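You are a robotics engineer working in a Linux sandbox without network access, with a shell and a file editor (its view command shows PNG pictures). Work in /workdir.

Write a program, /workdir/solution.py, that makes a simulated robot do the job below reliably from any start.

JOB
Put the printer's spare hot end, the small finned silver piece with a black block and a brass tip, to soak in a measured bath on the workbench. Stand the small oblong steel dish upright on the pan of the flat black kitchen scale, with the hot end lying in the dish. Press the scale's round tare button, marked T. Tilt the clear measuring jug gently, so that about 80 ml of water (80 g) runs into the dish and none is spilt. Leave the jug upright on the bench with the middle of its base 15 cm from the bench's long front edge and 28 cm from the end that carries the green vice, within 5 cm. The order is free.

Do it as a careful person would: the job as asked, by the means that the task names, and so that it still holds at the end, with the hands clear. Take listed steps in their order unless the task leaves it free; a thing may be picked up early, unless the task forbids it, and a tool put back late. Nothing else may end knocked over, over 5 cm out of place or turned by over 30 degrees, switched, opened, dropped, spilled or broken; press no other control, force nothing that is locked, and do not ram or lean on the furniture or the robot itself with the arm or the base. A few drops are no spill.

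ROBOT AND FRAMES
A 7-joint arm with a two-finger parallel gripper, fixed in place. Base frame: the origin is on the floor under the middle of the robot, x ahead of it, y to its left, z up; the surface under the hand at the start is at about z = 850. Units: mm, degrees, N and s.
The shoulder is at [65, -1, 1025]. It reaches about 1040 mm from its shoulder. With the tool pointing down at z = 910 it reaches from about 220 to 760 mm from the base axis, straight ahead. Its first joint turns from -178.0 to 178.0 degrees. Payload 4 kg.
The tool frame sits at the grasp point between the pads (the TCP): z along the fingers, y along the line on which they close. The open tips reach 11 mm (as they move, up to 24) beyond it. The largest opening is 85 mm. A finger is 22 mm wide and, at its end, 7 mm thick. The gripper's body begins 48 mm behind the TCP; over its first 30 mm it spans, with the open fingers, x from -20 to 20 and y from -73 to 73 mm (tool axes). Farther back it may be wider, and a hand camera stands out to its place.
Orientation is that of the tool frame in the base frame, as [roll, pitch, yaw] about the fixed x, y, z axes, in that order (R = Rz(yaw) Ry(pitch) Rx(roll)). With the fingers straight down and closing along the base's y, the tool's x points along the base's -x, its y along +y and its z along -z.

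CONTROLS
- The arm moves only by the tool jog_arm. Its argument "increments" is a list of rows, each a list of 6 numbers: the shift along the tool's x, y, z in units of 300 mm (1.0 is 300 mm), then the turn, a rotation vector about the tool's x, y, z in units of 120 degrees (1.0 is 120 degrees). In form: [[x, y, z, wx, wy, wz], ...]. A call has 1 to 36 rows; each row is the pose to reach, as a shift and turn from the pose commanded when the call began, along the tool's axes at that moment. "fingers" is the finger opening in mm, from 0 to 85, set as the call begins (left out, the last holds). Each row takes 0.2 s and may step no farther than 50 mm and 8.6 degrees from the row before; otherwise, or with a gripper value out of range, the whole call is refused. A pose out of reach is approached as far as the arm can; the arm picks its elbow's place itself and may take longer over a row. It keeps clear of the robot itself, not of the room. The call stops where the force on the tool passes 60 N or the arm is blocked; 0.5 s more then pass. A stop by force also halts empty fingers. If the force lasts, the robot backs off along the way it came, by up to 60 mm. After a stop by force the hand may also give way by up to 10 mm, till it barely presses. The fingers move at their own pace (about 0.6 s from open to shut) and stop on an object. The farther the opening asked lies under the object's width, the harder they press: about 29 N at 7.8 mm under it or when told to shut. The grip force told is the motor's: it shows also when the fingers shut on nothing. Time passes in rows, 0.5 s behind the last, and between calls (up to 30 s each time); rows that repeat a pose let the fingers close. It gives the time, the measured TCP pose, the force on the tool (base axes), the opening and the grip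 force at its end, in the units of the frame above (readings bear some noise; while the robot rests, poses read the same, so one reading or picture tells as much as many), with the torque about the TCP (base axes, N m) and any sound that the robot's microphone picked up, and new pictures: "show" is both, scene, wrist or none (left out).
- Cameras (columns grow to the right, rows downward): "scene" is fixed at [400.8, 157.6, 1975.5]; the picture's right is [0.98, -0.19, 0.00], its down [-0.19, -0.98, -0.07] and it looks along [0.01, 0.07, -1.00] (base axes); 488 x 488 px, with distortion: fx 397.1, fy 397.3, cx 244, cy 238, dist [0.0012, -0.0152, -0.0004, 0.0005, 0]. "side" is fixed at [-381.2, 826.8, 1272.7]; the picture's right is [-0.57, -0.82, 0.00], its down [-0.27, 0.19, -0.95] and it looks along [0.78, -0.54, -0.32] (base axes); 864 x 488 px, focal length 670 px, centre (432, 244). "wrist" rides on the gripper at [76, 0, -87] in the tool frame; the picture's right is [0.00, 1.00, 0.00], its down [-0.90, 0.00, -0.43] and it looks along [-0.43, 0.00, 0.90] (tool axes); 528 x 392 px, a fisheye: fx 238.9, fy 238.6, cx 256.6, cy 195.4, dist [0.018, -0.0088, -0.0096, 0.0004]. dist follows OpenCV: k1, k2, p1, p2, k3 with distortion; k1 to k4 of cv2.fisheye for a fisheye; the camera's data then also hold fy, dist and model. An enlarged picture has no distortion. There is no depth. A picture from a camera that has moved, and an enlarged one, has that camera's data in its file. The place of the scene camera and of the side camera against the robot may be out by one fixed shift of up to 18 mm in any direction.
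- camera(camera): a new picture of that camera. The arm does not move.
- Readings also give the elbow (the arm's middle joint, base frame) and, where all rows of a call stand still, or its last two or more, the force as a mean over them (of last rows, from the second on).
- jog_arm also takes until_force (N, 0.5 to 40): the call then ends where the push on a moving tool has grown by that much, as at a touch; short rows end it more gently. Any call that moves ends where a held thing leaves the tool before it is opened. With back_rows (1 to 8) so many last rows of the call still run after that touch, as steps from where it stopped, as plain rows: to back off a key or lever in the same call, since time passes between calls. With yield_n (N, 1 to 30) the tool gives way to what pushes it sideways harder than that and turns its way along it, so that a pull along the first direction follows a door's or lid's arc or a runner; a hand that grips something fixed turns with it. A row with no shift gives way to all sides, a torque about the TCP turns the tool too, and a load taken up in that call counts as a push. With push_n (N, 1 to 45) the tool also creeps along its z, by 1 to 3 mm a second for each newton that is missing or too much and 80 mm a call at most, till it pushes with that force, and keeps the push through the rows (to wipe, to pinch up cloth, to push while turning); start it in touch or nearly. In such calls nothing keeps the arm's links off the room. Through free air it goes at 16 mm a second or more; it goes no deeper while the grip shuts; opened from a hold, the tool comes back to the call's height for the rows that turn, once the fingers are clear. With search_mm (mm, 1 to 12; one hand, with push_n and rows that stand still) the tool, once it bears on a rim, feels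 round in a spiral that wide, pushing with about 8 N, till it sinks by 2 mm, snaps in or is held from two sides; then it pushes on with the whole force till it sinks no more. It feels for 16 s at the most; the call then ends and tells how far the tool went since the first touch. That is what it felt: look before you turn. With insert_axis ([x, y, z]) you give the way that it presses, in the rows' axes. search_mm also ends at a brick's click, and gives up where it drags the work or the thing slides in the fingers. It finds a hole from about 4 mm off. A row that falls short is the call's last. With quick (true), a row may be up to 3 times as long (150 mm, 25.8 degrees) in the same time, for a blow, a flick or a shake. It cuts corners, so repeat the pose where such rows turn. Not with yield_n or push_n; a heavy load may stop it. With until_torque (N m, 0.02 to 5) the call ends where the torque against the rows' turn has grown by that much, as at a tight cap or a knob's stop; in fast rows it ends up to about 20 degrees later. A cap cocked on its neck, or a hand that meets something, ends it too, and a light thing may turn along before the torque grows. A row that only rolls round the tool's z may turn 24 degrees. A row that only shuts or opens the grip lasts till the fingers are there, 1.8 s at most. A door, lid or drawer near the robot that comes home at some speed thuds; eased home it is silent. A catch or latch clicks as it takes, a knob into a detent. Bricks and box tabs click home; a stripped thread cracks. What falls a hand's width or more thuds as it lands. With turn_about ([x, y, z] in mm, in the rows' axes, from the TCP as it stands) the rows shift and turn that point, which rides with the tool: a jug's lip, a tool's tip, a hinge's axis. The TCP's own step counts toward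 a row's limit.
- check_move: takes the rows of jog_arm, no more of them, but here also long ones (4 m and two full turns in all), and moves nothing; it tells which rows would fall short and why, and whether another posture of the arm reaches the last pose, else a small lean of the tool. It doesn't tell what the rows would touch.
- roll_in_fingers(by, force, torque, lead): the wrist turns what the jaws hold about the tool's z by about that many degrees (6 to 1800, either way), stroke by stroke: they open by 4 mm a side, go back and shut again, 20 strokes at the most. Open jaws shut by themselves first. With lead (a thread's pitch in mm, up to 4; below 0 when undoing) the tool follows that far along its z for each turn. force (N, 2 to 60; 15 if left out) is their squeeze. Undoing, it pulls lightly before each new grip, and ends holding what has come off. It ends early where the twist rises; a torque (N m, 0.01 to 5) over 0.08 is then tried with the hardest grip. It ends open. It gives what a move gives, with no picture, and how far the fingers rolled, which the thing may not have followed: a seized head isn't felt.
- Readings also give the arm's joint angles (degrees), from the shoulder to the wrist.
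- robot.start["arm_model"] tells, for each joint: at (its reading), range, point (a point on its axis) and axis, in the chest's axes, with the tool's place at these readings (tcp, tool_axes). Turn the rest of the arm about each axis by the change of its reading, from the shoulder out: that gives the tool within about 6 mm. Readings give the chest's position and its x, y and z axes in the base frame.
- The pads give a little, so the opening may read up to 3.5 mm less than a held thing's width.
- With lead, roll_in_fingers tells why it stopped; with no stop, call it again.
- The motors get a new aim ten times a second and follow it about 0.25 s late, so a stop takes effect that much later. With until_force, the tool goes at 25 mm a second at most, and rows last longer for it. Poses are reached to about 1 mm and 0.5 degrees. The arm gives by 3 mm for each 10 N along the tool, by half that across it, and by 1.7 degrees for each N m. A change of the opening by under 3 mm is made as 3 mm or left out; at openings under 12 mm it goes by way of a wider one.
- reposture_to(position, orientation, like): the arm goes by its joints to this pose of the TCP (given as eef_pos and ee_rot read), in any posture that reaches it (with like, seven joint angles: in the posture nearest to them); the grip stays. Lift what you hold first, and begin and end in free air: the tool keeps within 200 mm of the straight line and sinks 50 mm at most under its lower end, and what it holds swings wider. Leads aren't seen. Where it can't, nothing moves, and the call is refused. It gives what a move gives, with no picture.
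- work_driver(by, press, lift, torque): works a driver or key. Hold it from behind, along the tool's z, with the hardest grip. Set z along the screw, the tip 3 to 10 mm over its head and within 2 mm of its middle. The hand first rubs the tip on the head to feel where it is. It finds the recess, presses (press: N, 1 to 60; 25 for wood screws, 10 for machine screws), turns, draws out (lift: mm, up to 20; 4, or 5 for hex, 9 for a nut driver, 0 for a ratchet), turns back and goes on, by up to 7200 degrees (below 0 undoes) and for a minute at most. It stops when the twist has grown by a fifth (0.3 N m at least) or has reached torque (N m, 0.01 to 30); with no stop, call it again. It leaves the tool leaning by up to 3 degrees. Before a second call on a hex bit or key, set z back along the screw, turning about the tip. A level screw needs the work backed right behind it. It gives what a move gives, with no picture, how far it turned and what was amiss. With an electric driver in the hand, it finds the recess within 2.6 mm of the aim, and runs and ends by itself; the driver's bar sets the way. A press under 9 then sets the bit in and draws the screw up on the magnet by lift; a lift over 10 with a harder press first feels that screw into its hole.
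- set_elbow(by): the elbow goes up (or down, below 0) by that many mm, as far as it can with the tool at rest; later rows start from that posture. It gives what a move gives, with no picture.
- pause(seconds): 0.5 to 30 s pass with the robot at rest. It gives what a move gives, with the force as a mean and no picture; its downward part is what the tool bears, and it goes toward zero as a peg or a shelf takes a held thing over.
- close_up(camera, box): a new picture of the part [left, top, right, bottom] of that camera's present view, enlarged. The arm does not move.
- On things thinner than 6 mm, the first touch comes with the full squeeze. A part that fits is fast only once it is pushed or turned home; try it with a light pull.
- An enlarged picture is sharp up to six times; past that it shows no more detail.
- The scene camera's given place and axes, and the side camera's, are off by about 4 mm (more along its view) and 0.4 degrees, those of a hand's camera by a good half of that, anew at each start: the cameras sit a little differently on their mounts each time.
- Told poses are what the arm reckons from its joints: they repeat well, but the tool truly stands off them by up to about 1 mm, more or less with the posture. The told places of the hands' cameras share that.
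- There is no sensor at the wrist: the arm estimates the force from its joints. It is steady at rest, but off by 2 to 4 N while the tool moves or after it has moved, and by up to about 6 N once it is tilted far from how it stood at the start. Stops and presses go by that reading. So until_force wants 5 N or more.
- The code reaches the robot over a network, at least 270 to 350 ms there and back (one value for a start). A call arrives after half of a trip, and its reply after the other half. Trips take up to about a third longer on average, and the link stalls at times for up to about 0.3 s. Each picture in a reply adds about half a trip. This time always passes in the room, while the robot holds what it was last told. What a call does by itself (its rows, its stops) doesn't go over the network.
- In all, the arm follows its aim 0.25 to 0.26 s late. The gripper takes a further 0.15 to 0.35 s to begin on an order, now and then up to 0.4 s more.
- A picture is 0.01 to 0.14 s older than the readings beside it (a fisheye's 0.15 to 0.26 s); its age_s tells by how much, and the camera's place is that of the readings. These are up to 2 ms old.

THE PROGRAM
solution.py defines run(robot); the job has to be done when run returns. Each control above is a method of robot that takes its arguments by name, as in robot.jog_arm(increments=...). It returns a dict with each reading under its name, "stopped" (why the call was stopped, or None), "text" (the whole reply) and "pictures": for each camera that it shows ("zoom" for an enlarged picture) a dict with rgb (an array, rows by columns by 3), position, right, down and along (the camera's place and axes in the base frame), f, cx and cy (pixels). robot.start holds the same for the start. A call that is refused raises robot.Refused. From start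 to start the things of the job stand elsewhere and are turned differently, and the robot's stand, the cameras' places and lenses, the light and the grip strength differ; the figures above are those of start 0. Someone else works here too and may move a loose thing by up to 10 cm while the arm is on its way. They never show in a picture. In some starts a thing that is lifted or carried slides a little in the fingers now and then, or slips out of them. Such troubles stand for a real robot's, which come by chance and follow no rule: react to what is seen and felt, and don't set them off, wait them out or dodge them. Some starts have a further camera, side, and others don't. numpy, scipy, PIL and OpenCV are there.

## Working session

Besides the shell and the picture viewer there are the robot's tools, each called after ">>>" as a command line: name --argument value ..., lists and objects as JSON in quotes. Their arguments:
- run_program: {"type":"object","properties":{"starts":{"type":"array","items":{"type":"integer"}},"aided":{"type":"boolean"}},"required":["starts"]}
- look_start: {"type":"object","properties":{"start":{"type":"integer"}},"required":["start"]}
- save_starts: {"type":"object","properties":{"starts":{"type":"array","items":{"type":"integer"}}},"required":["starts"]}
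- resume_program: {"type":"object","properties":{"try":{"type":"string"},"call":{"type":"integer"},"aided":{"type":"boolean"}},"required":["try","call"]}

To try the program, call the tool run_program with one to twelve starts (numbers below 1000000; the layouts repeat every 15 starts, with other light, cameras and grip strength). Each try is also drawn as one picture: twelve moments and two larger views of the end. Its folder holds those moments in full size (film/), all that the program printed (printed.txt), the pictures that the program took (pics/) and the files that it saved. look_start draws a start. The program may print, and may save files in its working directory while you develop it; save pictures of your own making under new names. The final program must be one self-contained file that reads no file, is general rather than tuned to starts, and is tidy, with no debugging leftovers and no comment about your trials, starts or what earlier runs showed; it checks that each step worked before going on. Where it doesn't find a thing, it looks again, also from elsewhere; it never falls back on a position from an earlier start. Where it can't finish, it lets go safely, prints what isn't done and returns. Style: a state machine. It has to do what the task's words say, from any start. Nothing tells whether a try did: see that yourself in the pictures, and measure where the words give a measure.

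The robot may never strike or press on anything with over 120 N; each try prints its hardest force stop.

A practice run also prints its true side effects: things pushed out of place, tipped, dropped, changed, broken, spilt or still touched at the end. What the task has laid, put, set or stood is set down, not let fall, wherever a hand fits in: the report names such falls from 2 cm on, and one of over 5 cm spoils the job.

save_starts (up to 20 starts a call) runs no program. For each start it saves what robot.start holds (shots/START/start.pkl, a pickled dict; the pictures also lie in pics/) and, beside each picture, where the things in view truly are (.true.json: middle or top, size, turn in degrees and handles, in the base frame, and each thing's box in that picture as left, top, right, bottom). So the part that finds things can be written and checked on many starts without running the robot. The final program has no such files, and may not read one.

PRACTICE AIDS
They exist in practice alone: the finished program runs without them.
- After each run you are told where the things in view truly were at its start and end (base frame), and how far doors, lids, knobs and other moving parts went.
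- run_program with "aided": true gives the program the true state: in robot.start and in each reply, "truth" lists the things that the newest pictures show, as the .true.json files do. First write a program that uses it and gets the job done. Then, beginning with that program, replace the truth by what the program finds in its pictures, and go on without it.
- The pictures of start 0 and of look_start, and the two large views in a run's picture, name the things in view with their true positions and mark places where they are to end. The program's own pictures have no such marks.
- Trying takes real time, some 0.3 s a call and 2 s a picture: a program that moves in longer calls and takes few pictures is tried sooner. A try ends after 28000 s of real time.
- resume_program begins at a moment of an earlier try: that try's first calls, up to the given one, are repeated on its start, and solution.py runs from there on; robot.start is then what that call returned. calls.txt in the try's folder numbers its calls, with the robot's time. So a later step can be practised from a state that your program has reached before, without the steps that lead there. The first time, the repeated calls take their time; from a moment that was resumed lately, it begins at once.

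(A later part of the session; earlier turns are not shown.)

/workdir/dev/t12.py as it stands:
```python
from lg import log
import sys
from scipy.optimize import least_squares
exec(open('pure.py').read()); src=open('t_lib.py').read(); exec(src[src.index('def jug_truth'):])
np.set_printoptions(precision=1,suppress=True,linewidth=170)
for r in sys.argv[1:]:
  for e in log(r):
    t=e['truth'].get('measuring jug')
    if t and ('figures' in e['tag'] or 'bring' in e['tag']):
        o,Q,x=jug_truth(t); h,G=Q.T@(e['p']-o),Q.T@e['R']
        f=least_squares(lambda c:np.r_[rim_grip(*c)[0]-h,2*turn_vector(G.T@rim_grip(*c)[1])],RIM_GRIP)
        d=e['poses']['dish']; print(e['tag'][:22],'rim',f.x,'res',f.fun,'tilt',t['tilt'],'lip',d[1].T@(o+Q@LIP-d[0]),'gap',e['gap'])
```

>>> run_program --starts '[2,22,25,31,34,36,39,41,42,44]' --aided true

```text
start 2: the program ran to its end; ended at 450 s after 221 calls; force stops 0; side effects: none; picture: runs/027_start2/film.png
truly, at the start (base frame, mm): spare hot end middle [605.0, 237.0, 861.0], turned -155.0 degrees; steel dish middle [693.0, 304.0, 864.0], turned -139.0 degrees; kitchen scale tare button middle [277.0, 529.0, 869.0], slid to -0.0 (shut 0.0, open 2.0); measuring jug middle [757.0, 191.0, 922.0], turned -45.0 degrees; workbench top [474.0, 347.0, 850.0], turned -135.0 degrees; kitchen scale pan top [312.0, 641.0, 868.0], turned -45.0 degrees; nail brush middle [523.0, 297.0, 867.0], turned -53.0 degrees; blue circuit board middle [470.0, 414.0, 858.0], turned -125.0 degrees; green battery cell middle [585.0, 362.0, 859.0], turned -130.0 degrees; green circuit board middle [417.0, 467.0, 858.0], turned -135.0 degrees; small bolt middle [332.0, 455.0, 854.0], turned -115.0 degrees; purple battery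 cell middle [620.0, 327.0, 859.0], turned -142.0 degrees; small bolt middle [344.0, 492.0, 854.0], turned -5.0 degrees; solder wire dispenser middle [564.0, 419.0, 858.0], turned -132.0 degrees; small bolt middle [656.0, 151.0, 854.0], turned 65.0 degrees; cordless soldering iron middle [615.0, 559.0, 1029.0], turned -135.0 degrees
truly, at the end (base frame, mm): spare hot end middle [306.0, 655.0, 883.0], turned 134.0 degrees; steel dish middle [317.0, 647.0, 882.0], turned -46.0 degrees; kitchen scale tare button middle [277.0, 529.0, 869.0], slid to -0.0 (shut 0.0, open 2.0); measuring jug middle [752.0, 187.0, 922.0], turned -33.0 degrees; workbench top [474.0, 347.0, 850.0], turned -135.0 degrees; kitchen scale pan top [312.0, 641.0, 868.0], turned -45.0 degrees; small bolt middle [332.0, 455.0, 854.0], turned -115.0 degrees; small bolt middle [344.0, 492.0, 854.0], turned -5.0 degrees; kitchen scale middle [299.0, 629.0, 859.0], turned -45.0 degrees; paste dabber middle [203.0, 702.0, 875.0], turned -115.0 degrees; green circuit board middle [417.0, 467.0, 858.0], turned -135.0 degrees; dryer dial middle [230.0, 767.0, 892.0], turned to 0.0 degrees (shut 0.0, open 270.0); sanding block middle [141.0, 742.0, 865.0], turned -135.0 degrees; half printed block middle [456.0, 555.0, 858.0], turned -108.0 degrees; hot plate dial middle [459.0, 623.0, 880.0], turned to 0.0 degrees (shut 0.0, open 220.0); blue circuit board middle [470.0, 414.0, 858.0], turned -125.0 degrees
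truly, parts that move: kitchen scale tare button slides from 0 (shut) to 2 (open) mm: -0 at the start, -0 to 1.6 on the way, -0 at the end; soldering dial turns from 0 (shut) to 220 (open) degrees: 0 at the start, 0 to 0 on the way, 0 at the end; dryer dial turns from 0 (shut) to 270 (open) degrees: 0 at the start, 0 to 0 on the way, 0 at the end; bath dial turns from 0 (shut) to 120 (open) degrees: 0 at the start, 0 to 0 on the way, 0 at the end; hot plate dial turns from 0 (shut) to 220 (open) degrees: 0 at the start, 0 to 0 on the way, 0 at the end; sprung charger contact slides from 0 (shut) to 5 (open) mm: -0 at the start, -0 to -0 on the way, -0 at the end
set dish: the hand did not get where it was sent (stopped in row 16: the held thing left the tool; the commanded pose is now the measured one)
lay hot end: the hand did not get where it was sent (stopped in row 13: the held thing left the tool; the commanded pose is now the measured one)
fetch jug: the jug is out of reach
fetch jug: the jug is out of reach
fetch jug: the jug is out of reach
fetch jug: the jug is out of reach
fetch jug: the jug is out of reach
fetch jug: the jug is out of reach
fetch jug: the jug is out of reach
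fetch jug: the jug is out of reach
Not done: the dish does not hold about 80 g of water; the jug is not standing at its place.

start 22: the program ran to its end; ended at 506 s after 273 calls; force stops 0; side effects: none; picture: runs/027_start22/film.png
truly, at the start (base frame, mm): spare hot end middle [527.0, 267.0, 861.0], turned -105.0 degrees; steel dish middle [433.0, 166.0, 864.0], turned 114.0 degrees; kitchen scale tare button middle [171.0, 564.0, 869.0], slid to -0.0 (shut 0.0, open 2.0); measuring jug middle [650.0, 226.0, 922.0], turned -45.0 degrees; workbench top [368.0, 382.0, 850.0], turned -135.0 degrees; kitchen scale pan top [206.0, 677.0, 868.0], turned -45.0 degrees; nail brush middle [417.0, 332.0, 867.0], turned -53.0 degrees; printed gear middle [636.0, 106.0, 854.0], turned -135.0 degrees; purple battery cell middle [514.0, 362.0, 859.0], turned -142.0 degrees; green battery cell middle [479.0, 397.0, 859.0], turned -130.0 degrees; blue circuit board middle [364.0, 449.0, 858.0], turned -125.0 degrees
truly, at the end (base frame, mm): spare hot end middle [201.0, 693.0, 883.0], turned 138.0 degrees; steel dish middle [213.0, 683.0, 882.0], turned 135.0 degrees; kitchen scale tare button middle [171.0, 564.0, 869.0], slid to -0.0 (shut 0.0, open 2.0); measuring jug middle [579.0, -34.0, 922.0], turned -48.0 degrees; workbench top [368.0, 382.0, 850.0], turned -135.0 degrees; kitchen scale pan top [206.0, 677.0, 868.0], turned -45.0 degrees; printed gear middle [636.0, 106.0, 854.0], turned -135.0 degrees; small bolt middle [550.0, 187.0, 854.0], turned 65.0 degrees; sponge middle [745.0, 7.0, 866.0]; felt applicator middle [728.0, 92.0, 872.0], turned -125.0 degrees; nail brush middle [417.0, 332.0, 867.0], turned -53.0 degrees
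truly, parts that move: kitchen scale tare button slides from 0 (shut) to 2 (open) mm: -0 at the start, -0 to 1.6 on the way, -0 at the end; bath dial turns from 0 (shut) to 120 (open) degrees: 0 at the start, 0 to 0 on the way, 0 at the end; dryer dial turns from 0 (shut) to 270 (open) degrees: 0 at the start, 0 to 0 on the way, 0 at the end; hot plate dial turns from 0 (shut) to 220 (open) degrees: 0 at the start, 0 to 0 on the way, 0 at the end; vice jaw slides from 0 (shut) to 80 (open) mm: -0 at the start, -0 to -0 on the way, -0 at the end; soldering dial turns from 0 (shut) to 220 (open) degrees: 0 at the start, 0 to 0 on the way, 0 at the end
The job is done.

start 25: the program ran to its end; ended at 800 s after 414 calls; force stops 0; side effects: none; picture: runs/027_start25/film.png
truly, at the start (base frame, mm): spare hot end middle [527.0, 267.0, 861.0], turned -105.0 degrees; steel dish middle [389.0, 216.0, 864.0], turned -23.0 degrees; kitchen scale tare button middle [171.0, 564.0, 869.0], slid to -0.0 (shut 0.0, open 2.0); measuring jug middle [650.0, 226.0, 922.0], turned -45.0 degrees; workbench top [368.0, 382.0, 850.0], turned -135.0 degrees; kitchen scale pan top [206.0, 677.0, 868.0], turned -45.0 degrees; nail brush middle [417.0, 332.0, 867.0], turned -53.0 degrees; blue circuit board middle [364.0, 449.0, 858.0], turned -125.0 degrees; green circuit board middle [311.0, 502.0, 858.0], turned -135.0 degrees; cordless soldering iron middle [509.0, 594.0, 1029.0], turned -135.0 degrees; green battery cell middle [479.0, 397.0, 859.0], turned -130.0 degrees
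truly, at the end (base frame, mm): spare hot end middle [200.0, 694.0, 883.0], turned 137.0 degrees; steel dish middle [208.0, 684.0, 882.0], turned 136.0 degrees; kitchen scale tare button middle [171.0, 564.0, 869.0], slid to -0.0 (shut 0.0, open 2.0); measuring jug middle [576.0, -26.0, 922.0], turned -36.0 degrees; workbench top [368.0, 382.0, 850.0], turned -135.0 degrees; kitchen scale pan top [206.0, 677.0, 868.0], turned -45.0 degrees; printed gear middle [636.0, 106.0, 854.0], turned -135.0 degrees; small bolt middle [550.0, 187.0, 854.0], turned 65.0 degrees; sponge middle [745.0, 7.0, 866.0]; felt applicator middle [728.0, 92.0, 872.0], turned -125.0 degrees; nail brush middle [417.0, 332.0, 867.0], turned -53.0 degrees
truly, parts that move: kitchen scale tare button slides from 0 (shut) to 2 (open) mm: -0 at the start, -0 to 1.5 on the way, -0 at the end; dryer dial turns from 0 (shut) to 270 (open) degrees: 0 at the start, 0 to 0 on the way, 0 at the end; bath dial turns from 0 (shut) to 120 (open) degrees: 0 at the start, 0 to 0 on the way, 0 at the end; hot plate dial turns from 0 (shut) to 220 (open) degrees: 0 at the start, 0 to 0 on the way, 0 at the end; soldering dial turns from 0 (shut) to 220 (open) degrees: 0 at the start, 0 to 0 on the way, 0 at the end; vice jaw slides from 0 (shut) to 80 (open) mm: -0 at the start, -0 to -0 on the way, -0 at the end
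set dish: the hand did not get where it was sent (stopped in row 25: the held thing left the tool; the commanded pose is now the measured one)
fetch dish: the hand did not get where it was sent (stopped in row 5: the held thing left the tool; the commanded pose is now the measured one)
bring jug: the jug has slid too far in the fingers
bring jug: the jug has slid too far in the fingers
The job is done.

start 31: the program ran to its end; ended at 531 s after 293 calls; force stops 0; side effects: none; picture: runs/027_start31/film.png
truly, at the start (base frame, mm): spare hot end middle [512.0, 272.0, 861.0], turned 176.0 degrees; steel dish middle [587.0, 340.0, 864.0], turned -139.0 degrees; kitchen scale tare button middle [171.0, 564.0, 869.0], slid to -0.0 (shut 0.0, open 2.0); measuring jug middle [650.0, 226.0, 922.0], turned -45.0 degrees; workbench top [368.0, 382.0, 850.0], turned -135.0 degrees; kitchen scale pan top [206.0, 677.0, 868.0], turned -45.0 degrees; red wire end middle [346.0, 383.0, 851.0], turned -75.0 degrees; nail brush middle [417.0, 332.0, 867.0], turned -53.0 degrees; blue circuit board middle [364.0, 449.0, 858.0], turned -125.0 degrees; small bolt middle [226.0, 490.0, 854.0], turned -115.0 degrees; green circuit board middle [311.0, 502.0, 858.0], turned -135.0 degrees; small bolt middle [237.0, 527.0, 854.0], turned -5.0 degrees; green battery cell middle [479.0, 397.0, 859.0], turned -130.0 degrees; blue wire end middle [280.0, 570.0, 851.0], turned -120.0 degrees; purple battery cell middle [514.0, 362.0, 859.0], turned -142.0 degrees; solder wire dispenser middle [458.0, 454.0, 858.0], turned -132.0 degrees
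truly, at the end (base frame, mm): spare hot end middle [207.0, 696.0, 883.0], turned 135.0 degrees; steel dish middle [217.0, 684.0, 882.0], turned -45.0 degrees; kitchen scale tare button middle [171.0, 564.0, 869.0], slid to -0.0 (shut 0.0, open 2.0); measuring jug middle [586.0, -39.0, 922.0], turned -48.0 degrees; workbench top [368.0, 382.0, 850.0], turned -135.0 degrees; kitchen scale pan top [206.0, 677.0, 868.0], turned -45.0 degrees; printed gear middle [636.0, 106.0, 854.0], turned -135.0 degrees; small bolt middle [550.0, 187.0, 854.0], turned 65.0 degrees; sponge middle [745.0, 7.0, 866.0]; felt applicator middle [728.0, 92.0, 872.0], turned -125.0 degrees
truly, parts that move: kitchen scale tare button slides from 0 (shut) to 2 (open) mm: -0 at the start, -0 to 1.5 on the way, -0 at the end; dryer dial turns from 0 (shut) to 270 (open) degrees: 0 at the start, 0 to 0 on the way, 0 at the end; bath dial turns from 0 (shut) to 120 (open) degrees: 0 at the start, 0 to 0 on the way, 0 at the end; hot plate dial turns from 0 (shut) to 220 (open) degrees: 0 at the start, 0 to 0 on the way, 0 at the end; soldering dial turns from 0 (shut) to 220 (open) degrees: 0 at the start, 0 to 0 on the way, 0 at the end; sprung charger contact slides from 0 (shut) to 5 (open) mm: -0 at the start, -0 to -0 on the way, -0 at the end; vice jaw slides from 0 (shut) to 80 (open) mm: -0 at the start, -0 to -0 on the way, -0 at the end
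lay hot end: the hand did not get where it was sent (stopped in row 12: the held thing left the tool; the commanded pose is now the measured one)
The job is done.

start 34: the program ran to its end; ended at 776 s after 411 calls; force stops 0; side effects: none; picture: runs/027_start34/film.png
truly, at the start (base frame, mm): spare hot end middle [633.0, 232.0, 861.0], turned -105.0 degrees; steel dish middle [555.0, 138.0, 864.0], turned 164.0 degrees; kitchen scale tare button middle [277.0, 529.0, 869.0], slid to -0.0 (shut 0.0, open 2.0); measuring jug middle [757.0, 191.0, 922.0], turned -45.0 degrees; workbench top [474.0, 346.0, 850.0], turned -135.0 degrees; kitchen scale pan top [312.0, 641.0, 868.0], turned -45.0 degrees; nail brush middle [523.0, 297.0, 867.0], turned -53.0 degrees; blue circuit board middle [470.0, 414.0, 858.0], turned -125.0 degrees; small bolt middle [656.0, 151.0, 854.0], turned 65.0 degrees; green battery cell middle [585.0, 362.0, 859.0], turned -130.0 degrees; green circuit board middle [417.0, 467.0, 858.0], turned -135.0 degrees; purple battery cell middle [620.0, 327.0, 859.0], turned -142.0 degrees
truly, at the end (base frame, mm): spare hot end middle [268.0, 368.0, 861.0], turned -67.0 degrees; steel dish middle [318.0, 652.0, 882.0], turned 135.0 degrees; kitchen scale tare button middle [277.0, 529.0, 869.0], slid to -0.0 (shut 0.0, open 2.0); measuring jug middle [689.0, -65.0, 922.0], turned -39.0 degrees; workbench top [474.0, 346.0, 850.0], turned -135.0 degrees; kitchen scale pan top [312.0, 641.0, 868.0], turned -45.0 degrees
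truly, parts that move: kitchen scale tare button slides from 0 (shut) to 2 (open) mm: -0 at the start, -0 to -0 on the way, -0 at the end; soldering dial turns from 0 (shut) to 220 (open) degrees: 0 at the start, 0 to 0 on the way, 0 at the end; dryer dial turns from 0 (shut) to 270 (open) degrees: 0 at the start, 0 to 0 on the way, 0 at the end; bath dial turns from 0 (shut) to 120 (open) degrees: 0 at the start, 0 to 0 on the way, 0 at the end; hot plate dial turns from 0 (shut) to 220 (open) degrees: 0 at the start, 0 to 0 on the way, 0 at the end; vice jaw slides from 0 (shut) to 80 (open) mm: -0 at the start, -0 to -0 on the way, -0 at the end; sprung charger contact slides from 0 (shut) to 5 (open) mm: -0 at the start, -0 to -0 on the way, -0 at the end
set dish: the hand did not get where it was sent (stopped in row 11: the held thing left the tool; the commanded pose is now the measured one)
lay hot end: the hand did not get where it was sent (stopped in row 18: the held thing left the tool; the commanded pose is now the measured one)
inspect: the hand did not get where it was sent (out of reach)
inspect: the hand did not get where it was sent (out of reach)
inspect: the hand did not get where it was sent (out of reach)
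inspect: the hand did not get where it was sent (out of reach)
inspect: the hand did not get where it was sent (out of reach)
inspect: the hand did not get where it was sent (out of reach)
inspect: the hand did not get where it was sent (out of reach)
inspect: the hand did not get where it was sent (out of reach)
inspect: the hand did not get where it was sent (out of reach)
inspect: the hand did not get where it was sent (out of reach)
inspect: the hand did not get where it was sent (out of reach)
inspect: the hand did not get where it was sent (out of reach)
inspect: the hand did not get where it was sent (out of reach)
Not done: the hot end is not lying in the dish; the scale is not tared; the dish does not hold about 80 g of water; the jug is not standing at its place.

start 36: the program ran to its end; ended at 611 s after 329 calls; force stops 0; side effects: none; picture: runs/027_start36/film.png
truly, at the start (base frame, mm): spare hot end middle [597.0, 267.0, 861.0], turned -105.0 degrees; steel dish middle [452.0, 233.0, 864.0], turned 146.0 degrees; kitchen scale tare button middle [242.0, 564.0, 869.0], slid to -0.0 (shut 0.0, open 2.0); measuring jug middle [721.0, 226.0, 922.0], turned -45.0 degrees; workbench top [438.0, 382.0, 850.0], turned -135.0 degrees; kitchen scale pan top [276.0, 677.0, 868.0], turned -45.0 degrees
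truly, at the end (base frame, mm): spare hot end middle [269.0, 698.0, 883.0], turned 135.0 degrees; steel dish middle [281.0, 686.0, 882.0], turned 135.0 degrees; kitchen scale tare button middle [242.0, 564.0, 869.0], slid to -0.0 (shut 0.0, open 2.0); measuring jug middle [653.0, -29.0, 922.0], turned -44.0 degrees; workbench top [438.0, 382.0, 850.0], turned -135.0 degrees; kitchen scale pan top [276.0, 677.0, 868.0], turned -45.0 degrees; printed gear middle [707.0, 106.0, 854.0], turned -135.0 degrees; small bolt middle [620.0, 187.0, 854.0], turned 65.0 degrees; sponge middle [816.0, 7.0, 866.0]; felt applicator middle [799.0, 92.0, 872.0], turned -125.0 degrees; nail brush middle [488.0, 332.0, 867.0], turned -53.0 degrees
truly, parts that move: kitchen scale tare button slides from 0 (shut) to 2 (open) mm: -0 at the start, -0 to 1.4 on the way, -0 at the end; soldering dial turns from 0 (shut) to 220 (open) degrees: 0 at the start, 0 to 0 on the way, 0 at the end; dryer dial turns from 0 (shut) to 270 (open) degrees: 0 at the start, 0 to 0 on the way, 0 at the end; bath dial turns from 0 (shut) to 120 (open) degrees: 0 at the start, 0 to 0 on the way, 0 at the end; hot plate dial turns from 0 (shut) to 220 (open) degrees: 0 at the start, 0 to 0 on the way, 0 at the end; vice jaw slides from 0 (shut) to 80 (open) mm: -0 at the start, -0 to -0 on the way, -0 at the end; sprung charger contact slides from 0 (shut) to 5 (open) mm: -0 at the start, -0 to -0 on the way, -0 at the end
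set dish: the hand did not get where it was sent (stopped in row 12: the held thing left the tool; the commanded pose is now the measured one)
set dish: the hand did not get where it was sent (stopped in row 5: the held thing left the tool; the commanded pose is now the measured one)
The job is done.

start 39: the program ran to its end; ended at 255 s after 128 calls; force stops 0; side effects: none; picture: runs/027_start39/film.png
truly, at the start (base frame, mm): spare hot end middle [597.0, 197.0, 861.0], turned -105.0 degrees; steel dish middle [468.0, 134.0, 864.0], turned 122.0 degrees; kitchen scale tare button middle [242.0, 494.0, 869.0], slid to -0.0 (shut 0.0, open 2.0); measuring jug middle [721.0, 156.0, 922.0], turned -45.0 degrees; workbench top [438.0, 311.0, 850.0], turned -135.0 degrees; kitchen scale pan top [276.0, 606.0, 868.0], turned -45.0 degrees; nail brush middle [488.0, 262.0, 867.0], turned -53.0 degrees; blue circuit board middle [435.0, 378.0, 858.0], turned -125.0 degrees; green circuit board middle [382.0, 431.0, 858.0], turned -135.0 degrees; green battery cell middle [549.0, 327.0, 859.0], turned -130.0 degrees; cordless soldering iron middle [580.0, 524.0, 1029.0], turned -135.0 degrees; purple battery cell middle [584.0, 291.0, 859.0], turned -142.0 degrees; solder wire dispenser middle [529.0, 383.0, 858.0], turned -132.0 degrees
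truly, at the end (base frame, mm): spare hot end middle [485.0, 169.0, 861.0], turned 95.0 degrees; steel dish middle [282.0, 612.0, 882.0], turned -45.0 degrees; kitchen scale tare button middle [242.0, 494.0, 869.0], slid to -0.0 (shut 0.0, open 2.0); measuring jug middle [721.0, 156.0, 922.0], turned -45.0 degrees; workbench top [438.0, 311.0, 850.0], turned -135.0 degrees; kitchen scale pan top [276.0, 606.0, 868.0], turned -45.0 degrees; small bolt middle [116.0, 605.0, 854.0], turned -60.0 degrees; small bolt middle [297.0, 419.0, 854.0], turned -115.0 degrees; paste dabber middle [167.0, 667.0, 875.0], turned -115.0 degrees; small bolt middle [308.0, 457.0, 854.0], turned -5.0 degrees; kitchen scale middle [264.0, 593.0, 859.0], turned -45.0 degrees; sanding block middle [106.0, 707.0, 865.0], turned -135.0 degrees; snapped print support middle [20.0, 713.0, 858.0], turned -67.0 degrees; black wire end middle [353.0, 375.0, 851.0], turned -35.0 degrees; dryer dial middle [194.0, 732.0, 892.0], turned to 0.0 degrees (shut 0.0, open 270.0); blue wire end middle [350.0, 499.0, 851.0], turned -120.0 degrees
truly, parts that move: kitchen scale tare button slides from 0 (shut) to 2 (open) mm: -0 at the start, -0 to -0 on the way, -0 at the end; bath dial turns from 0 (shut) to 120 (open) degrees: 0 at the start, 0 to 0 on the way, 0 at the end; soldering dial turns from 0 (shut) to 220 (open) degrees: 0 at the start, 0 to 0 on the way, 0 at the end; hot plate dial turns from 0 (shut) to 220 (open) degrees: 0 at the start, 0 to 0 on the way, 0 at the end; dryer dial turns from 0 (shut) to 270 (open) degrees: 0 at the start, 0 to 0 on the way, 0 at the end; dryer lid turns from 0 (shut) to 100 (open) degrees: -0 at the start, -0 to -0 on the way, -0 at the end; sprung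 charger contact slides from 0 (shut) to 5 (open) mm: -0 at the start, -0 to -0 on the way, -0 at the end
fetch hot end: the hand did not get where it was sent (stopped in row 5: the held thing left the tool; the commanded pose is now the measured one)
lay hot end: the hand did not get where it was sent (stopped in row 4: the held thing left the tool; the commanded pose is now the measured one)
inspect: the hand did not get where it was sent (out of reach)
inspect: the hand did not get where it was sent (out of reach)
inspect: the hand did not get where it was sent (out of reach)
inspect: the hand did not get where it was sent (out of reach)
inspect: the hand did not get where it was sent (out of reach)
inspect: the hand did not get where it was sent (out of reach)
inspect: the hand did not get where it was sent (out of reach)
inspect: the hand did not get where it was sent (out of reach)
inspect: the hand did not get where it was sent (out of reach)
inspect: the hand did not get where it was sent (out of reach)
inspect: the hand did not get where it was sent (out of reach)
inspect: the hand did not get where it was sent (out of reach)
inspect: the hand did not get where it was sent (out of reach)
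Not done: the hot end is not lying in the dish; the scale is not tared; the dish does not hold about 80 g of water; the jug is not standing at its place.

start 41: the program ran to its end; ended at 399 s after 222 calls; force stops 0; side effects: none; picture: runs/027_start41/film.png
truly, at the start (base frame, mm): spare hot end middle [550.0, 244.0, 861.0], turned 141.0 degrees; steel dish middle [622.0, 304.0, 864.0], turned -139.0 degrees; kitchen scale tare button middle [206.0, 529.0, 869.0], slid to -0.0 (shut 0.0, open 2.0); measuring jug middle [686.0, 191.0, 922.0], turned -45.0 degrees; workbench top [403.0, 347.0, 850.0], turned -135.0 degrees; kitchen scale pan top [241.0, 641.0, 868.0], turned -45.0 degrees; printed gear middle [672.0, 71.0, 854.0], turned -135.0 degrees; small bolt middle [585.0, 151.0, 854.0], turned 65.0 degrees; sponge middle [781.0, -28.0, 866.0]
truly, at the end (base frame, mm): spare hot end middle [244.0, 658.0, 883.0], turned 134.0 degrees; steel dish middle [253.0, 649.0, 882.0], turned -45.0 degrees; kitchen scale tare button middle [206.0, 529.0, 869.0], slid to -0.0 (shut 0.0, open 2.0); measuring jug middle [621.0, -66.0, 922.0], turned -48.0 degrees; workbench top [403.0, 347.0, 850.0], turned -135.0 degrees; kitchen scale pan top [241.0, 641.0, 868.0], turned -45.0 degrees; printed gear middle [672.0, 71.0, 854.0], turned -135.0 degrees; small bolt middle [585.0, 151.0, 854.0], turned 65.0 degrees; felt applicator middle [764.0, 57.0, 872.0], turned -125.0 degrees; sponge middle [781.0, -28.0, 866.0]; nail brush middle [452.0, 297.0, 867.0], turned -53.0 degrees
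truly, parts that move: kitchen scale tare button slides from 0 (shut) to 2 (open) mm: -0 at the start, -0 to 1.5 on the way, -0 at the end; bath dial turns from 0 (shut) to 120 (open) degrees: 0 at the start, 0 to 0 on the way, 0 at the end; soldering dial turns from 0 (shut) to 220 (open) degrees: 0 at the start, 0 to 0 on the way, 0 at the end; dryer dial turns from 0 (shut) to 270 (open) degrees: 0 at the start, 0 to 0 on the way, 0 at the end; hot plate dial turns from 0 (shut) to 220 (open) degrees: 0 at the start, 0 to 0 on the way, 0 at the end; sprung charger contact slides from 0 (shut) to 5 (open) mm: -0 at the start, -0 to -0 on the way, -0 at the end; vice jaw slides from 0 (shut) to 80 (open) mm: -0 at the start, -0 to -0 on the way, -0 at the end
The job is done.

start 42: the program ran to its end; ended at 488 s after 265 calls; force stops 0; side effects: none; picture: runs/027_start42/film.png
truly, at the start (base frame, mm): spare hot end middle [525.0, 282.0, 861.0], turned -100.0 degrees; steel dish middle [373.0, 263.0, 864.0], turned -50.0 degrees; kitchen scale tare button middle [171.0, 564.0, 869.0], slid to -0.0 (shut 0.0, open 2.0); measuring jug middle [650.0, 226.0, 922.0], turned -45.0 degrees; workbench top [368.0, 382.0, 850.0], turned -135.0 degrees; kitchen scale pan top [206.0, 677.0, 868.0], turned -45.0 degrees; nail brush middle [417.0, 332.0, 867.0], turned -53.0 degrees; small bolt middle [550.0, 187.0, 854.0], turned 65.0 degrees; purple battery cell middle [514.0, 362.0, 859.0], turned -142.0 degrees; green battery cell middle [479.0, 397.0, 859.0], turned -130.0 degrees; blue circuit board middle [364.0, 449.0, 858.0], turned -125.0 degrees; printed gear middle [636.0, 106.0, 854.0], turned -135.0 degrees; green circuit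 board middle [311.0, 502.0, 858.0], turned -135.0 degrees; solder wire dispenser middle [458.0, 454.0, 858.0], turned -132.0 degrees; small bolt middle [226.0, 490.0, 854.0], turned -115.0 degrees
truly, at the end (base frame, mm): spare hot end middle [204.0, 699.0, 883.0], turned 133.0 degrees; steel dish middle [214.0, 687.0, 882.0], turned -45.0 degrees; kitchen scale tare button middle [171.0, 564.0, 869.0], slid to -0.0 (shut 0.0, open 2.0); measuring jug middle [582.0, -32.0, 922.0], turned -43.0 degrees; workbench top [368.0, 382.0, 850.0], turned -135.0 degrees; kitchen scale pan top [206.0, 677.0, 868.0], turned -45.0 degrees; printed gear middle [636.0, 106.0, 854.0], turned -135.0 degrees; small bolt middle [550.0, 187.0, 854.0], turned 65.0 degrees; sponge middle [745.0, 7.0, 866.0]; felt applicator middle [728.0, 92.0, 872.0], turned -125.0 degrees; nail brush middle [417.0, 332.0, 867.0], turned -53.0 degrees
truly, parts that move: kitchen scale tare button slides from 0 (shut) to 2 (open) mm: -0 at the start, -0 to 1.4 on the way, -0 at the end; bath dial turns from 0 (shut) to 120 (open) degrees: 0 at the start, 0 to 0 on the way, 0 at the end; dryer dial turns from 0 (shut) to 270 (open) degrees: 0 at the start, 0 to 0 on the way, 0 at the end; hot plate dial turns from 0 (shut) to 220 (open) degrees: 0 at the start, 0 to 0 on the way, 0 at the end; soldering dial turns from 0 (shut) to 220 (open) degrees: 0 at the start, 0 to 0 on the way, 0 at the end; sprung charger contact slides from 0 (shut) to 5 (open) mm: -0 at the start, -0 to -0 on the way, -0 at the end; vice jaw slides from 0 (shut) to 80 (open) mm: -0 at the start, -0 to -0 on the way, -0 at the end
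fetch hot end: the hot end does not sit between the fingers as it should
The job is done.

start 44: the program ran to its end; ended at 614 s after 333 calls; force stops 0; side effects: water jug tipped; spilled 585 ml or g; loose bolt was pushed out of place; loose bolt was pushed out of place; something was spilt; picture: runs/027_start44/film.png
truly, at the start (base frame, mm): spare hot end middle [536.0, 231.0, 861.0], turned -149.0 degrees; steel dish middle [622.0, 304.0, 864.0], turned -139.0 degrees; kitchen scale tare button middle [206.0, 529.0, 869.0], slid to -0.0 (shut 0.0, open 2.0); measuring jug middle [686.0, 191.0, 922.0], turned -45.0 degrees; workbench top [403.0, 347.0, 850.0], turned -135.0 degrees; kitchen scale pan top [241.0, 641.0, 868.0], turned -45.0 degrees; nail brush middle [452.0, 297.0, 867.0], turned -53.0 degrees; red wire end middle [381.0, 347.0, 851.0], turned -75.0 degrees; blue circuit board middle [399.0, 414.0, 858.0], turned -125.0 degrees; green battery cell middle [514.0, 362.0, 859.0], turned -130.0 degrees; purple battery cell middle [549.0, 327.0, 859.0], turned -142.0 degrees; green circuit board middle [346.0, 467.0, 858.0], turned -135.0 degrees; solder wire dispenser middle [494.0, 419.0, 858.0], turned -132.0 degrees; cordless soldering iron middle [545.0, 559.0, 1029.0], turned -135.0 degrees; small bolt middle [261.0, 455.0, 854.0], turned -115.0 degrees; small bolt middle [585.0, 151.0, 854.0], turned 65.0 degrees
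truly, at the end (base frame, mm): spare hot end middle [238.0, 664.0, 883.0], turned 138.0 degrees; steel dish middle [248.0, 655.0, 882.0], turned -42.0 degrees; kitchen scale tare button middle [214.0, 534.0, 869.0], slid to -0.0 (shut 0.0, open 2.0); measuring jug middle [230.0, 394.0, 898.0], turned -65.0 degrees; workbench top [403.0, 347.0, 850.0], turned -135.0 degrees; kitchen scale pan top [243.0, 648.0, 868.0], turned -42.0 degrees; kitchen scale middle [231.0, 635.0, 859.0], turned -42.0 degrees; blue wire end middle [315.0, 535.0, 851.0], turned -120.0 degrees; green circuit board middle [346.0, 467.0, 858.0], turned -135.0 degrees; small bolt middle [340.0, 522.0, 854.0], turned 44.0 degrees; small bolt middle [309.0, 380.0, 854.0], turned -30.0 degrees; paste dabber middle [132.0, 702.0, 875.0], turned -115.0 degrees; half printed block middle [385.0, 555.0, 858.0], turned -108.0 degrees; hot plate dial middle [388.0, 623.0, 880.0], turned to 0.0 degrees (shut 0.0, open 220.0); dryer dial middle [159.0, 767.0, 892.0], turned to 0.0 degrees (shut 0.0, open 270.0); blue circuit board middle [399.0, 414.0, 858.0], turned -125.0 degrees
truly, parts that move: kitchen scale tare button slides from 0 (shut) to 2 (open) mm: -0 at the start, -0 to 1.5 on the way, -0 at the end; bath dial turns from 0 (shut) to 120 (open) degrees: 0 at the start, 0 to 0 on the way, 0 at the end; soldering dial turns from 0 (shut) to 220 (open) degrees: 0 at the start, 0 to 0 on the way, 0 at the end; dryer dial turns from 0 (shut) to 270 (open) degrees: 0 at the start, 0 to 0 on the way, 0 at the end; hot plate dial turns from 0 (shut) to 220 (open) degrees: 0 at the start, 0 to 0 on the way, 0 at the end; sprung charger contact slides from 0 (shut) to 5 (open) mm: -0 at the start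, -0 to -0 on the way, -0 at the end
set dish: the hand did not get where it was sent (stopped in row 11: the held thing left the tool; the commanded pose is now the measured one)
bring jug: the hand did not get where it was sent (stopped in row 6: the held thing left the tool; the commanded pose is now the measured one)
fetch jug: the hand did not get where it was sent (out of reach)
fetch jug: the hand did not get where it was sent (out of reach)
fetch jug: the hand did not get where it was sent (out of reach)
fetch jug: the hand did not get where it was sent (out of reach)
fetch jug: the hand did not get where it was sent (out of reach)
fetch jug: the hand did not get where it was sent (out of reach)
fetch jug: the hand did not get where it was sent (out of reach)
Not done: the dish does not hold about 80 g of water; the jug is not standing at its place.
```

```bash
cd /workdir/dev; cat > pr.sh <<'EOF'
for d in $(ls -d /workdir/runs/$1*); do echo -n "$(basename $d): "; grep -E "read #|== pour|== set_jug" $d/out.txt | awk '/== pour/{printf "|P| "; f=1; p=-1; next} /== set_jug/{if(f)printf "|J| "; next} f{ if($3!=p && $3!="0") printf "%s ", $3; else if ($3!="0") printf ". "; p=$3}'; echo; done
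EOF
python3 summ.py 027; bash pr.sh 027
```

```text
027_start2 S.dD!.dD.hH!.hH.T.j!.j!.j!.j!.j!.j!.j!.j!.X | sc 0.86 di 0.31 0.68 0.62 he 0.85 0.74 0.69 jug 0.66 - front - | onset [] max 0 None 0 g 0 early ['0.7', '0.4']
       !! set dish: the hand did not get where it was sent (stopped in row 16: the held thing left the tool; the commanded pose is now the measured one)
       !! lay hot end: the hand did not get where it was sent (stopped in row 13: the held thing left the tool; the commanded pose is now the measured one)
       !! fetch jug: the jug is out of reach
       !! fetch jug: the jug is out of reach
       !! fetch jug: the jug is out of reach
       !! fetch jug: the jug is out of reach
       !! fetch jug: the jug is out of reach
       !! fetch jug: the jug is out of reach
       !! fetch jug: the jug is out of reach
       !! fetch jug: the jug is out of reach
       !! Not done: the dish does not hold about 80 g of water; the jug is not standing at its place.
027_start22 S.dD.hjJ.hH.T.jBPPJ.c | sc 0.84 di 0.84 0.68 0.62 he 0.84 0.82 0.69 jug 0.62 0.25 front 0.84 | onset ['46.0'] max 49.3 None 2 g 78 early ['8.9', '3.8', '-0.5', '4.2']
027_start25 S.dD!.d!.dD.hjJ.hH.T.jB!J.jB!J.jBPPJ.c | sc 0.85 di 0.76 0.62 0.56 he 0.80 0.77 0.78 jug 0.55 0.24 front 0.78 | onset ['53.0'] max 57.3 None 4 g 80 early ['0.4', '0.7', '-0.1', '5.3', '5.7', '2.6']
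       !! set dish: the hand did not get where it was sent (stopped in row 25: the held thing left the tool; the commanded pose is now the measured one)
       !! fetch dish: the hand did not get where it was sent (stopped in row 5: the held thing left the tool; the commanded pose is now the measured one)
       !! bring jug: the jug has slid too far in the fingers
       !! bring jug: the jug has slid too far in the fingers
027_start31 S.dD.hjJ.hH!.hH.T.jBPPJ.c | sc 0.74 di 0.85 0.65 0.61 he 0.28 0.72 0.66 jug 0.58 0.26 front 0.79 | onset ['48.0'] max 50.8 None 1 g 80 early ['8.6', '2.1', '1.0', '5.8']
       !! lay hot end: the hand did not get where it was sent (stopped in row 12: the held thing left the tool; the commanded pose is now the measured one)
027_start34 S.dD!.dD.hjJ.hH!.!.!.!.!.!.!.!.!.!.!.!.!.X | sc 0.86 di 0.85 0.68 0.58 he 0.20 0.69 0.59 jug 0.63 0.31 front - | onset [] max 0 None 0 g - early ['0.9', '1.8']
       !! set dish: the hand did not get where it was sent (stopped in row 11: the held thing left the tool; the commanded pose is now the measured one)
       !! lay hot end: the hand did not get where it was sent (stopped in row 18: the held thing left the tool; the commanded pose is now the measured one)
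       !! inspect: the hand did not get where it was sent (out of reach)
       !! inspect: the hand did not get where it was sent (out of reach)
       !! inspect: the hand did not get where it was sent (out of reach)
       !! inspect: the hand did not get where it was sent (out of reach)
       !! inspect: the hand did not get where it was sent (out of reach)
       !! inspect: the hand did not get where it was sent (out of reach)
       !! inspect: the hand did not get where it was sent (out of reach)
       !! inspect: the hand did not get where it was sent (out of reach)
       !! inspect: the hand did not get where it was sent (out of reach)
       !! inspect: the hand did not get where it was sent (out of reach)
       !! inspect: the hand did not get where it was sent (out of reach)
       !! inspect: the hand did not get where it was sent (out of reach)
       !! inspect: the hand did not get where it was sent (out of reach)
       !! Not done: the hot end is not lying in the dish; the scale is not tared; the dish does not hold about 80 g of water; the jug is not standing at its 
027_start36 S.dD!.dD!.dD.hjJ.hH.T.jBPPJ.c | sc 0.86 di 0.29 0.67 0.62 he 0.84 0.75 0.66 jug 0.57 0.24 front 0.88 | onset ['39.0'] max 42.0 None 1 g 78 early ['-0.5', '2.2', '-0.4', '2.7']
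       !! set dish: the hand did not get where it was sent (stopped in row 12: the held thing left the tool; the commanded pose is now the measured one)
       !! set dish: the hand did not get where it was sent (stopped in row 5: the held thing left the tool; the commanded pose is now the measured one)
027_start39 S.dD.h!.hH!.!.!.!.!.!.!.!.!.!.!.!.!.X | sc 0.83 di 0.84 0.73 0.61 he 0.24 0.88 0.82 jug 0.68 - front - | onset [] max 0 None 0 g - early ['7.2']
       !! fetch hot end: the hand did not get where it was sent (stopped in row 5: the held thing left the tool; the commanded pose is now the measured one)
       !! lay hot end: the hand did not get where it was sent (stopped in row 4: the held thing left the tool; the commanded pose is now the measured one)
       !! inspect: the hand did not get where it was sent (out of reach)
       !! inspect: the hand did not get where it was sent (out of reach)
       !! inspect: the hand did not get where it was sent (out of reach)
       !! inspect: the hand did not get where it was sent (out of reach)
       !! inspect: the hand did not get where it was sent (out of reach)
       !! inspect: the hand did not get where it was sent (out of reach)
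       !! inspect: the hand did not get where it was sent (out of reach)
       !! inspect: the hand did not get where it was sent (out of reach)
       !! inspect: the hand did not get where it was sent (out of reach)
       !! inspect: the hand did not get where it was sent (out of reach)
       !! inspect: the hand did not get where it was sent (out of reach)
       !! inspect: the hand did not get where it was sent (out of reach)
       !! inspect: the hand did not get where it was sent (out of reach)
       !! Not done: the hot end is not lying in the dish; the scale is not tared; the dish does not hold about 80 g of water; the jug is not standing at its 
027_start41 S.dD.hH.T.jBPJ.c | sc 0.82 di 0.84 0.70 0.62 he 0.80 0.87 0.84 jug 0.61 0.27 front 0.80 | onset ['47.0'] max 50.4 None 1 g 79 early ['0.9', '-0.5', '3.8']
027_start42 S.dD.h!.hH.T.jBPPJ.c | sc 0.85 di 0.85 0.64 0.61 he 0.42 0.69 0.51 jug 0.60 0.32 front 0.82 | onset ['44.0'] max 47.3 None 2 g 80 early ['0.1', '-1.7', '1.3']
       !! fetch hot end: the hot end does not sit between the fingers as it should
027_start44 S.dD!.dD.hHHH.T.jB!.j!.j!.j!.j!.j!.j!.j!.X | sc 0.71 di 0.22 0.61 0.61 he 0.83 0.80 0.70 jug 0.28 0.03 front - | onset [] max 0 None 0 g 0 early ['0.5', '-0.2']
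       !! set dish: the hand did not get where it was sent (stopped in row 11: the held thing left the tool; the commanded pose is now the measured one)
       !! bring jug: the hand did not get where it was sent (stopped in row 6: the held thing left the tool; the commanded pose is now the measured one)
       !! fetch jug: the hand did not get where it was sent (out of reach)
       !! fetch jug: the hand did not get where it was sent (out of reach)
       !! fetch jug: the hand did not get where it was sent (out of reach)
       !! fetch jug: the hand did not get where it was sent (out of reach)
       !! fetch jug: the hand did not get where it was sent (out of reach)
       !! fetch jug: the hand did not get where it was sent (out of reach)
       !! fetch jug: the hand did not get where it was sent (out of reach)
       !! Not done: the dish does not hold about 80 g of water; the jug is not standing at its place.
027_start2: 
027_start22: |P| 2 6 14 21 31 40 41 48 55 60 73 . |P| 73 . . . . . . 74 75 77 78 . |J| None 78 . 
027_start25: |P| 4 11 15 22 31 39 41 53 58 . |P| 58 59 . . . 61 64 68 72 77 80 . |J| None 80 . 
027_start31: |P| 5 17 25 33 42 49 54 66 70 . |P| 70 . . . . . 72 . 74 78 80 . |J| None 80 . 
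027_start34: 
027_start36: |P| 2 4 7 10 . . . . . . 12 13 18 19 . . 22 26 31 35 44 51 55 57 59 63 68 . |P| 68 . . . . 69 . 72 75 77 78 . |J| None 78 . 
027_start39: 
027_start41: |P| 3 7 13 18 26 36 44 . 52 58 64 79 . |J| None 79 . 
027_start42: |P| 4 13 19 27 35 43 47 53 59 73 . |P| 73 . . . . . . . 74 76 78 80 . |J| None 80 . 
027_start44: 
```

```bash
cd /workdir/runs; sed -n '/== fetch_jug/,$p' 027_start44/out.txt | head -32 | cut -c1-170; echo; grep -B3 -A12 -m1 "lay hot end" 027_start34/out.txt | cut -c1-170; echo;  grep -A12 -m1 "lay hot end" 027_start39/out.txt | cut -c1-170; echo; grep -m1 -A4 "== fetch_jug" 027_start2/out.txt | cut -c1-170; cd ../dev; python3 t12.py 027_start44 | head -8
```

```text
== fetch_jug t=247 cpu=33 [ 152.5  484.4 1136.6] gap 0.0 q [74.  5. -6. 92.  0. 55.  0.]
    #40 look_for locate jug 0.69 [677.4 201.8 850. ] -44 off 0 err [-0.2  1.6] 0
    pinch gap 7.6
    #41 figures 0.33
== bring_jug t=273 cpu=35 [ 625.9  181.9 1015.9] gap 7.6 q [ 12.  46.  23.  52. -45.  97. -59.]
    #42 figures 0.31
    #42 figures 0.32
    track_jug (array([114. ,  32. ,  22.5]), array([-4., -2.,  7.]), 7.6)
    #43 figures 0.32
    #43 figures 0.33
    track_jug (array([114. ,  32.5,  22.5]), array([-4., -2.,  7.]), 7.6)
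    #44 figures 0.29
    #44 figures 0.30
    track_jug (array([123. ,  28. ,  25.5]), array([-4., -2.,  7.]), 4.8)
    #45 figures 0.23
    #45 figures 0.23
    track_jug (array([123. ,  28.5,  27. ]), array([-4., -2.,  7.]), 4.8)
    #46 figures 0.18
    #46 figures 0.20
    track_jug (array([123. ,  28.5,  27. ]), array([-4., -2.,  7.]), 4.4)
    #47 figures 0.06
    #47 figures 0.03
    track_jug (array([123. ,  28.5,  27. ]), array([-4., -2.,  7.]), 10.7)
!! bring jug: the hand did not get where it was sent (stopped in row 6: the held thing left the tool; the commanded pose is now the measured one)
== recover t=295 cpu=38 [ 237.8  572.7 1042.6] gap 0.0 q [  57.   24.  -12.   84.  -12.   48. -135.]
== inspect t=296 cpu=38 [ 237.5  572.2 1075.7] gap 0.0 q [  58.   23.  -12.   80.  -11.   53. -136.]
    #48 look_for locate scale 0.71 [231.3 635.4 850. ] -42 off 6 err [-0.   0.5] 0
    #49 look_for locate dish 0.89 [249.2 656.8 868. ] -43 off 6 err [-0.3  2.1] -1
    #50 look_for locate hot end 0.91 [238.5 665.6 872. ] 139 off 14 err [ 0.7 -1.5] 1
    read #51 0 tilt None t 315.9 gap 0.0
    read #52 0 tilt None t 315.9 gap 0.0
== fetch_jug t=316 cpu=40 [ 156.8  487.6 1136.4] gap 0.0 q [ 55.   6. -27.  91.   5.  55.  -4.]

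    pinch gap 22.0
    #42 fetch_hot_end locate hot end 0.59 [632.6 240.7 850. ] -104 off 7 err [-8.6 -1.7] 1
== lay_hot_end t=267 cpu=33 [636.3 253.7 928. ] gap 22.0 q [28. 58. -1. 34. 10. 96. 47.]
!! lay hot end: the hand did not get where it was sent (stopped in row 18: the held thing left the tool; the commanded pose is now the measured one)
== recover t=275 cpu=33 [208.3 438.3 927.7] gap 0.0 q [ 70.  27.  11.  96. -20.  59. -80.]
== inspect t=277 cpu=33 [ 208.1  437.7 1075. ] gap 0.0 q [ 71.  20.  11.  78. -16.  82. -87.]
    #43 look_for locate scale 0.87 [298.3 632.  850. ] -45 off 0 err [-2.6  1.6] 0
    #44 look_for locate dish 0.92 [318.  656.1 868. ] -45 off 1 err [ 3.  -2.9] 0
    #45 look_for locate hot end 0.23 [235.7 402.9 850. ] 161 off 64 err [-44.8 -16.1] -132
    #47 look_for locate hot end 0.51 [243.6 562.7 868. ] 43 off 54 err [-188.8   53.6] 110
    #48 look_for locate hot end 0.43 [ 76.6 322.1 850. ] 107 off 11 err [ -32.6 -194.1] 174
    #49 look_for locate hot end 0.23 [144.5 402.9 850. ] 67 off 64 err [ -80.4 -100. ] 134
    #51 look_for locate hot end 0.50 [253.5 556.6 868. ] 43 off 51 err [-179.3   60.4] 110
    #52 look_for locate hot end 0.42 [ 73.3 332.1 850. ] 195 off 5 err [ -43.1 -193.2] -98
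    #53 look_for locate hot end 0.25 [144.5 402.9 850. ] 73 off 64 err [ -80.4 -100. ] 140
    #55 look_for locate hot end 0.28 [244.3 372.  850. ] -115 off 20 err [-13.  -20.2] -48

!! lay hot end: the hand did not get where it was sent (stopped in row 4: the held thing left the tool; the commanded pose is now the measured one)
== recover t=184 cpu=23 [488.5 106.  927.4] gap 0.0 q [ 20.  25.   9.  98.  -5.  58. -94.]
== inspect t=185 cpu=23 [ 487.8  105.7 1075.3] gap 0.0 q [ 21.  18.  10.  80.  -3.  83. -96.]
    #26 look_for locate scale 0.83 [261.5 592.5 850. ] -45 off 0 err [-1.4 -2.1] 0
    #27 look_for locate dish 0.89 [278.7 611.2 868. ] -45 off 1 err [-1.8 -2.9] 0
    #28 look_for locate hot end 0.26 [486.1 132.2 850. ] -71 off 42 err [-36.8   2.1] -166
    #30 look_for locate hot end 0.42 [483.  187.3 850. ] 93 off 29 err [18.4  0.4] -2
    #31 look_for locate hot end 0.37 [357.6 109.4 850. ] 11 off 38 err [-48.3 132.1] -84
    #32 look_for locate hot end 0.26 [482.2 123.6 850. ] -95 off 34 err [-45.    6.7] 170
    #34 look_for locate hot end 0.41 [483.6 157.6 850. ] 97 off 2 err [-11.2   2.4] 2
    #35 look_for locate hot end 0.37 [384.9  66.9 850. ] 11 off 27 err [-93.  108.6] -84
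    #36 look_for locate hot end 0.24 [482.2 125.6 850. ] -85 off 36 err [-43.    6.5] -180
    #38 look_for locate hot end 0.29 [501.6 157.8 850. ] 3 off 26 err [-12.6 -15.6] -92

== fetch_jug t=293 cpu=35 [ 211.4  490.2 1137.5] gap 0.0 q [76.  7.  4. 89. -2. 56.  2.]
    #44 look_for locate jug 0.71 [745.1 198.5 850. ] -32 off 10 err [1.4 5.9] 0
!! fetch jug: the jug is out of reach
== recover t=300 cpu=36 [ 658.4  177.2 1143.4] gap 0.0 q [ 30.  29.  27.  57. -16.  76.  10.]
== inspect t=300 cpu=36 [ 658.4  177.2 1143.4] gap 0.0 q [ 30.  29.  27.  57. -16.  76.  10.]
41 fetch_jug/see_figur rim [116.7  31.   22.3] res [-0.5  1.9  0.1 -0.1  0.  -0.7] tilt 1 lip [547.1 -14.1 126.2] gap 7.6
42 bring_jug/check_hol rim [117.3  31.2  23.3] res [-0.6  1.7  0.1 -1.1 -0.  -0.1] tilt 1 lip [547.6 -16.1 169.7] gap 7.6
43 bring_jug/carry/tra rim [117.3  31.2  23.3] res [-0.6  1.7  0.1 -1.1 -0.  -0.1] tilt 1 lip [547.6 -16.1 169.7] gap 7.6
44 bring_jug/carry/tra rim [122.9  30.2  -6.9] res [-3.9  5.4  0.1 -3.  -0.1 -1.8] tilt 2 lip [ 544.7 -124.9  142.3] gap 4.8
45 bring_jug/carry/tra rim [123.4  27.7  -9.6] res [-3.8  1.1 -0.1  2.5  0.2 -3.4] tilt 2 lip [ 546.2 -223.   134.1] gap 4.8
46 bring_jug/carry/tra rim [123.   30.1  -6.5] res [-3.6  5.3  0.1 -3.8 -0.1 -1.2] tilt 2 lip [   0.3 -217.   130.2] gap 4.4
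47 bring_jug/carry/tra rim [121.9  42.   -6.7] res [ -1.5  12.7   0.6 -38.5  -2.7  28.8] tilt 28 lip [   5.5 -108.4  138.9] gap 10.7
```

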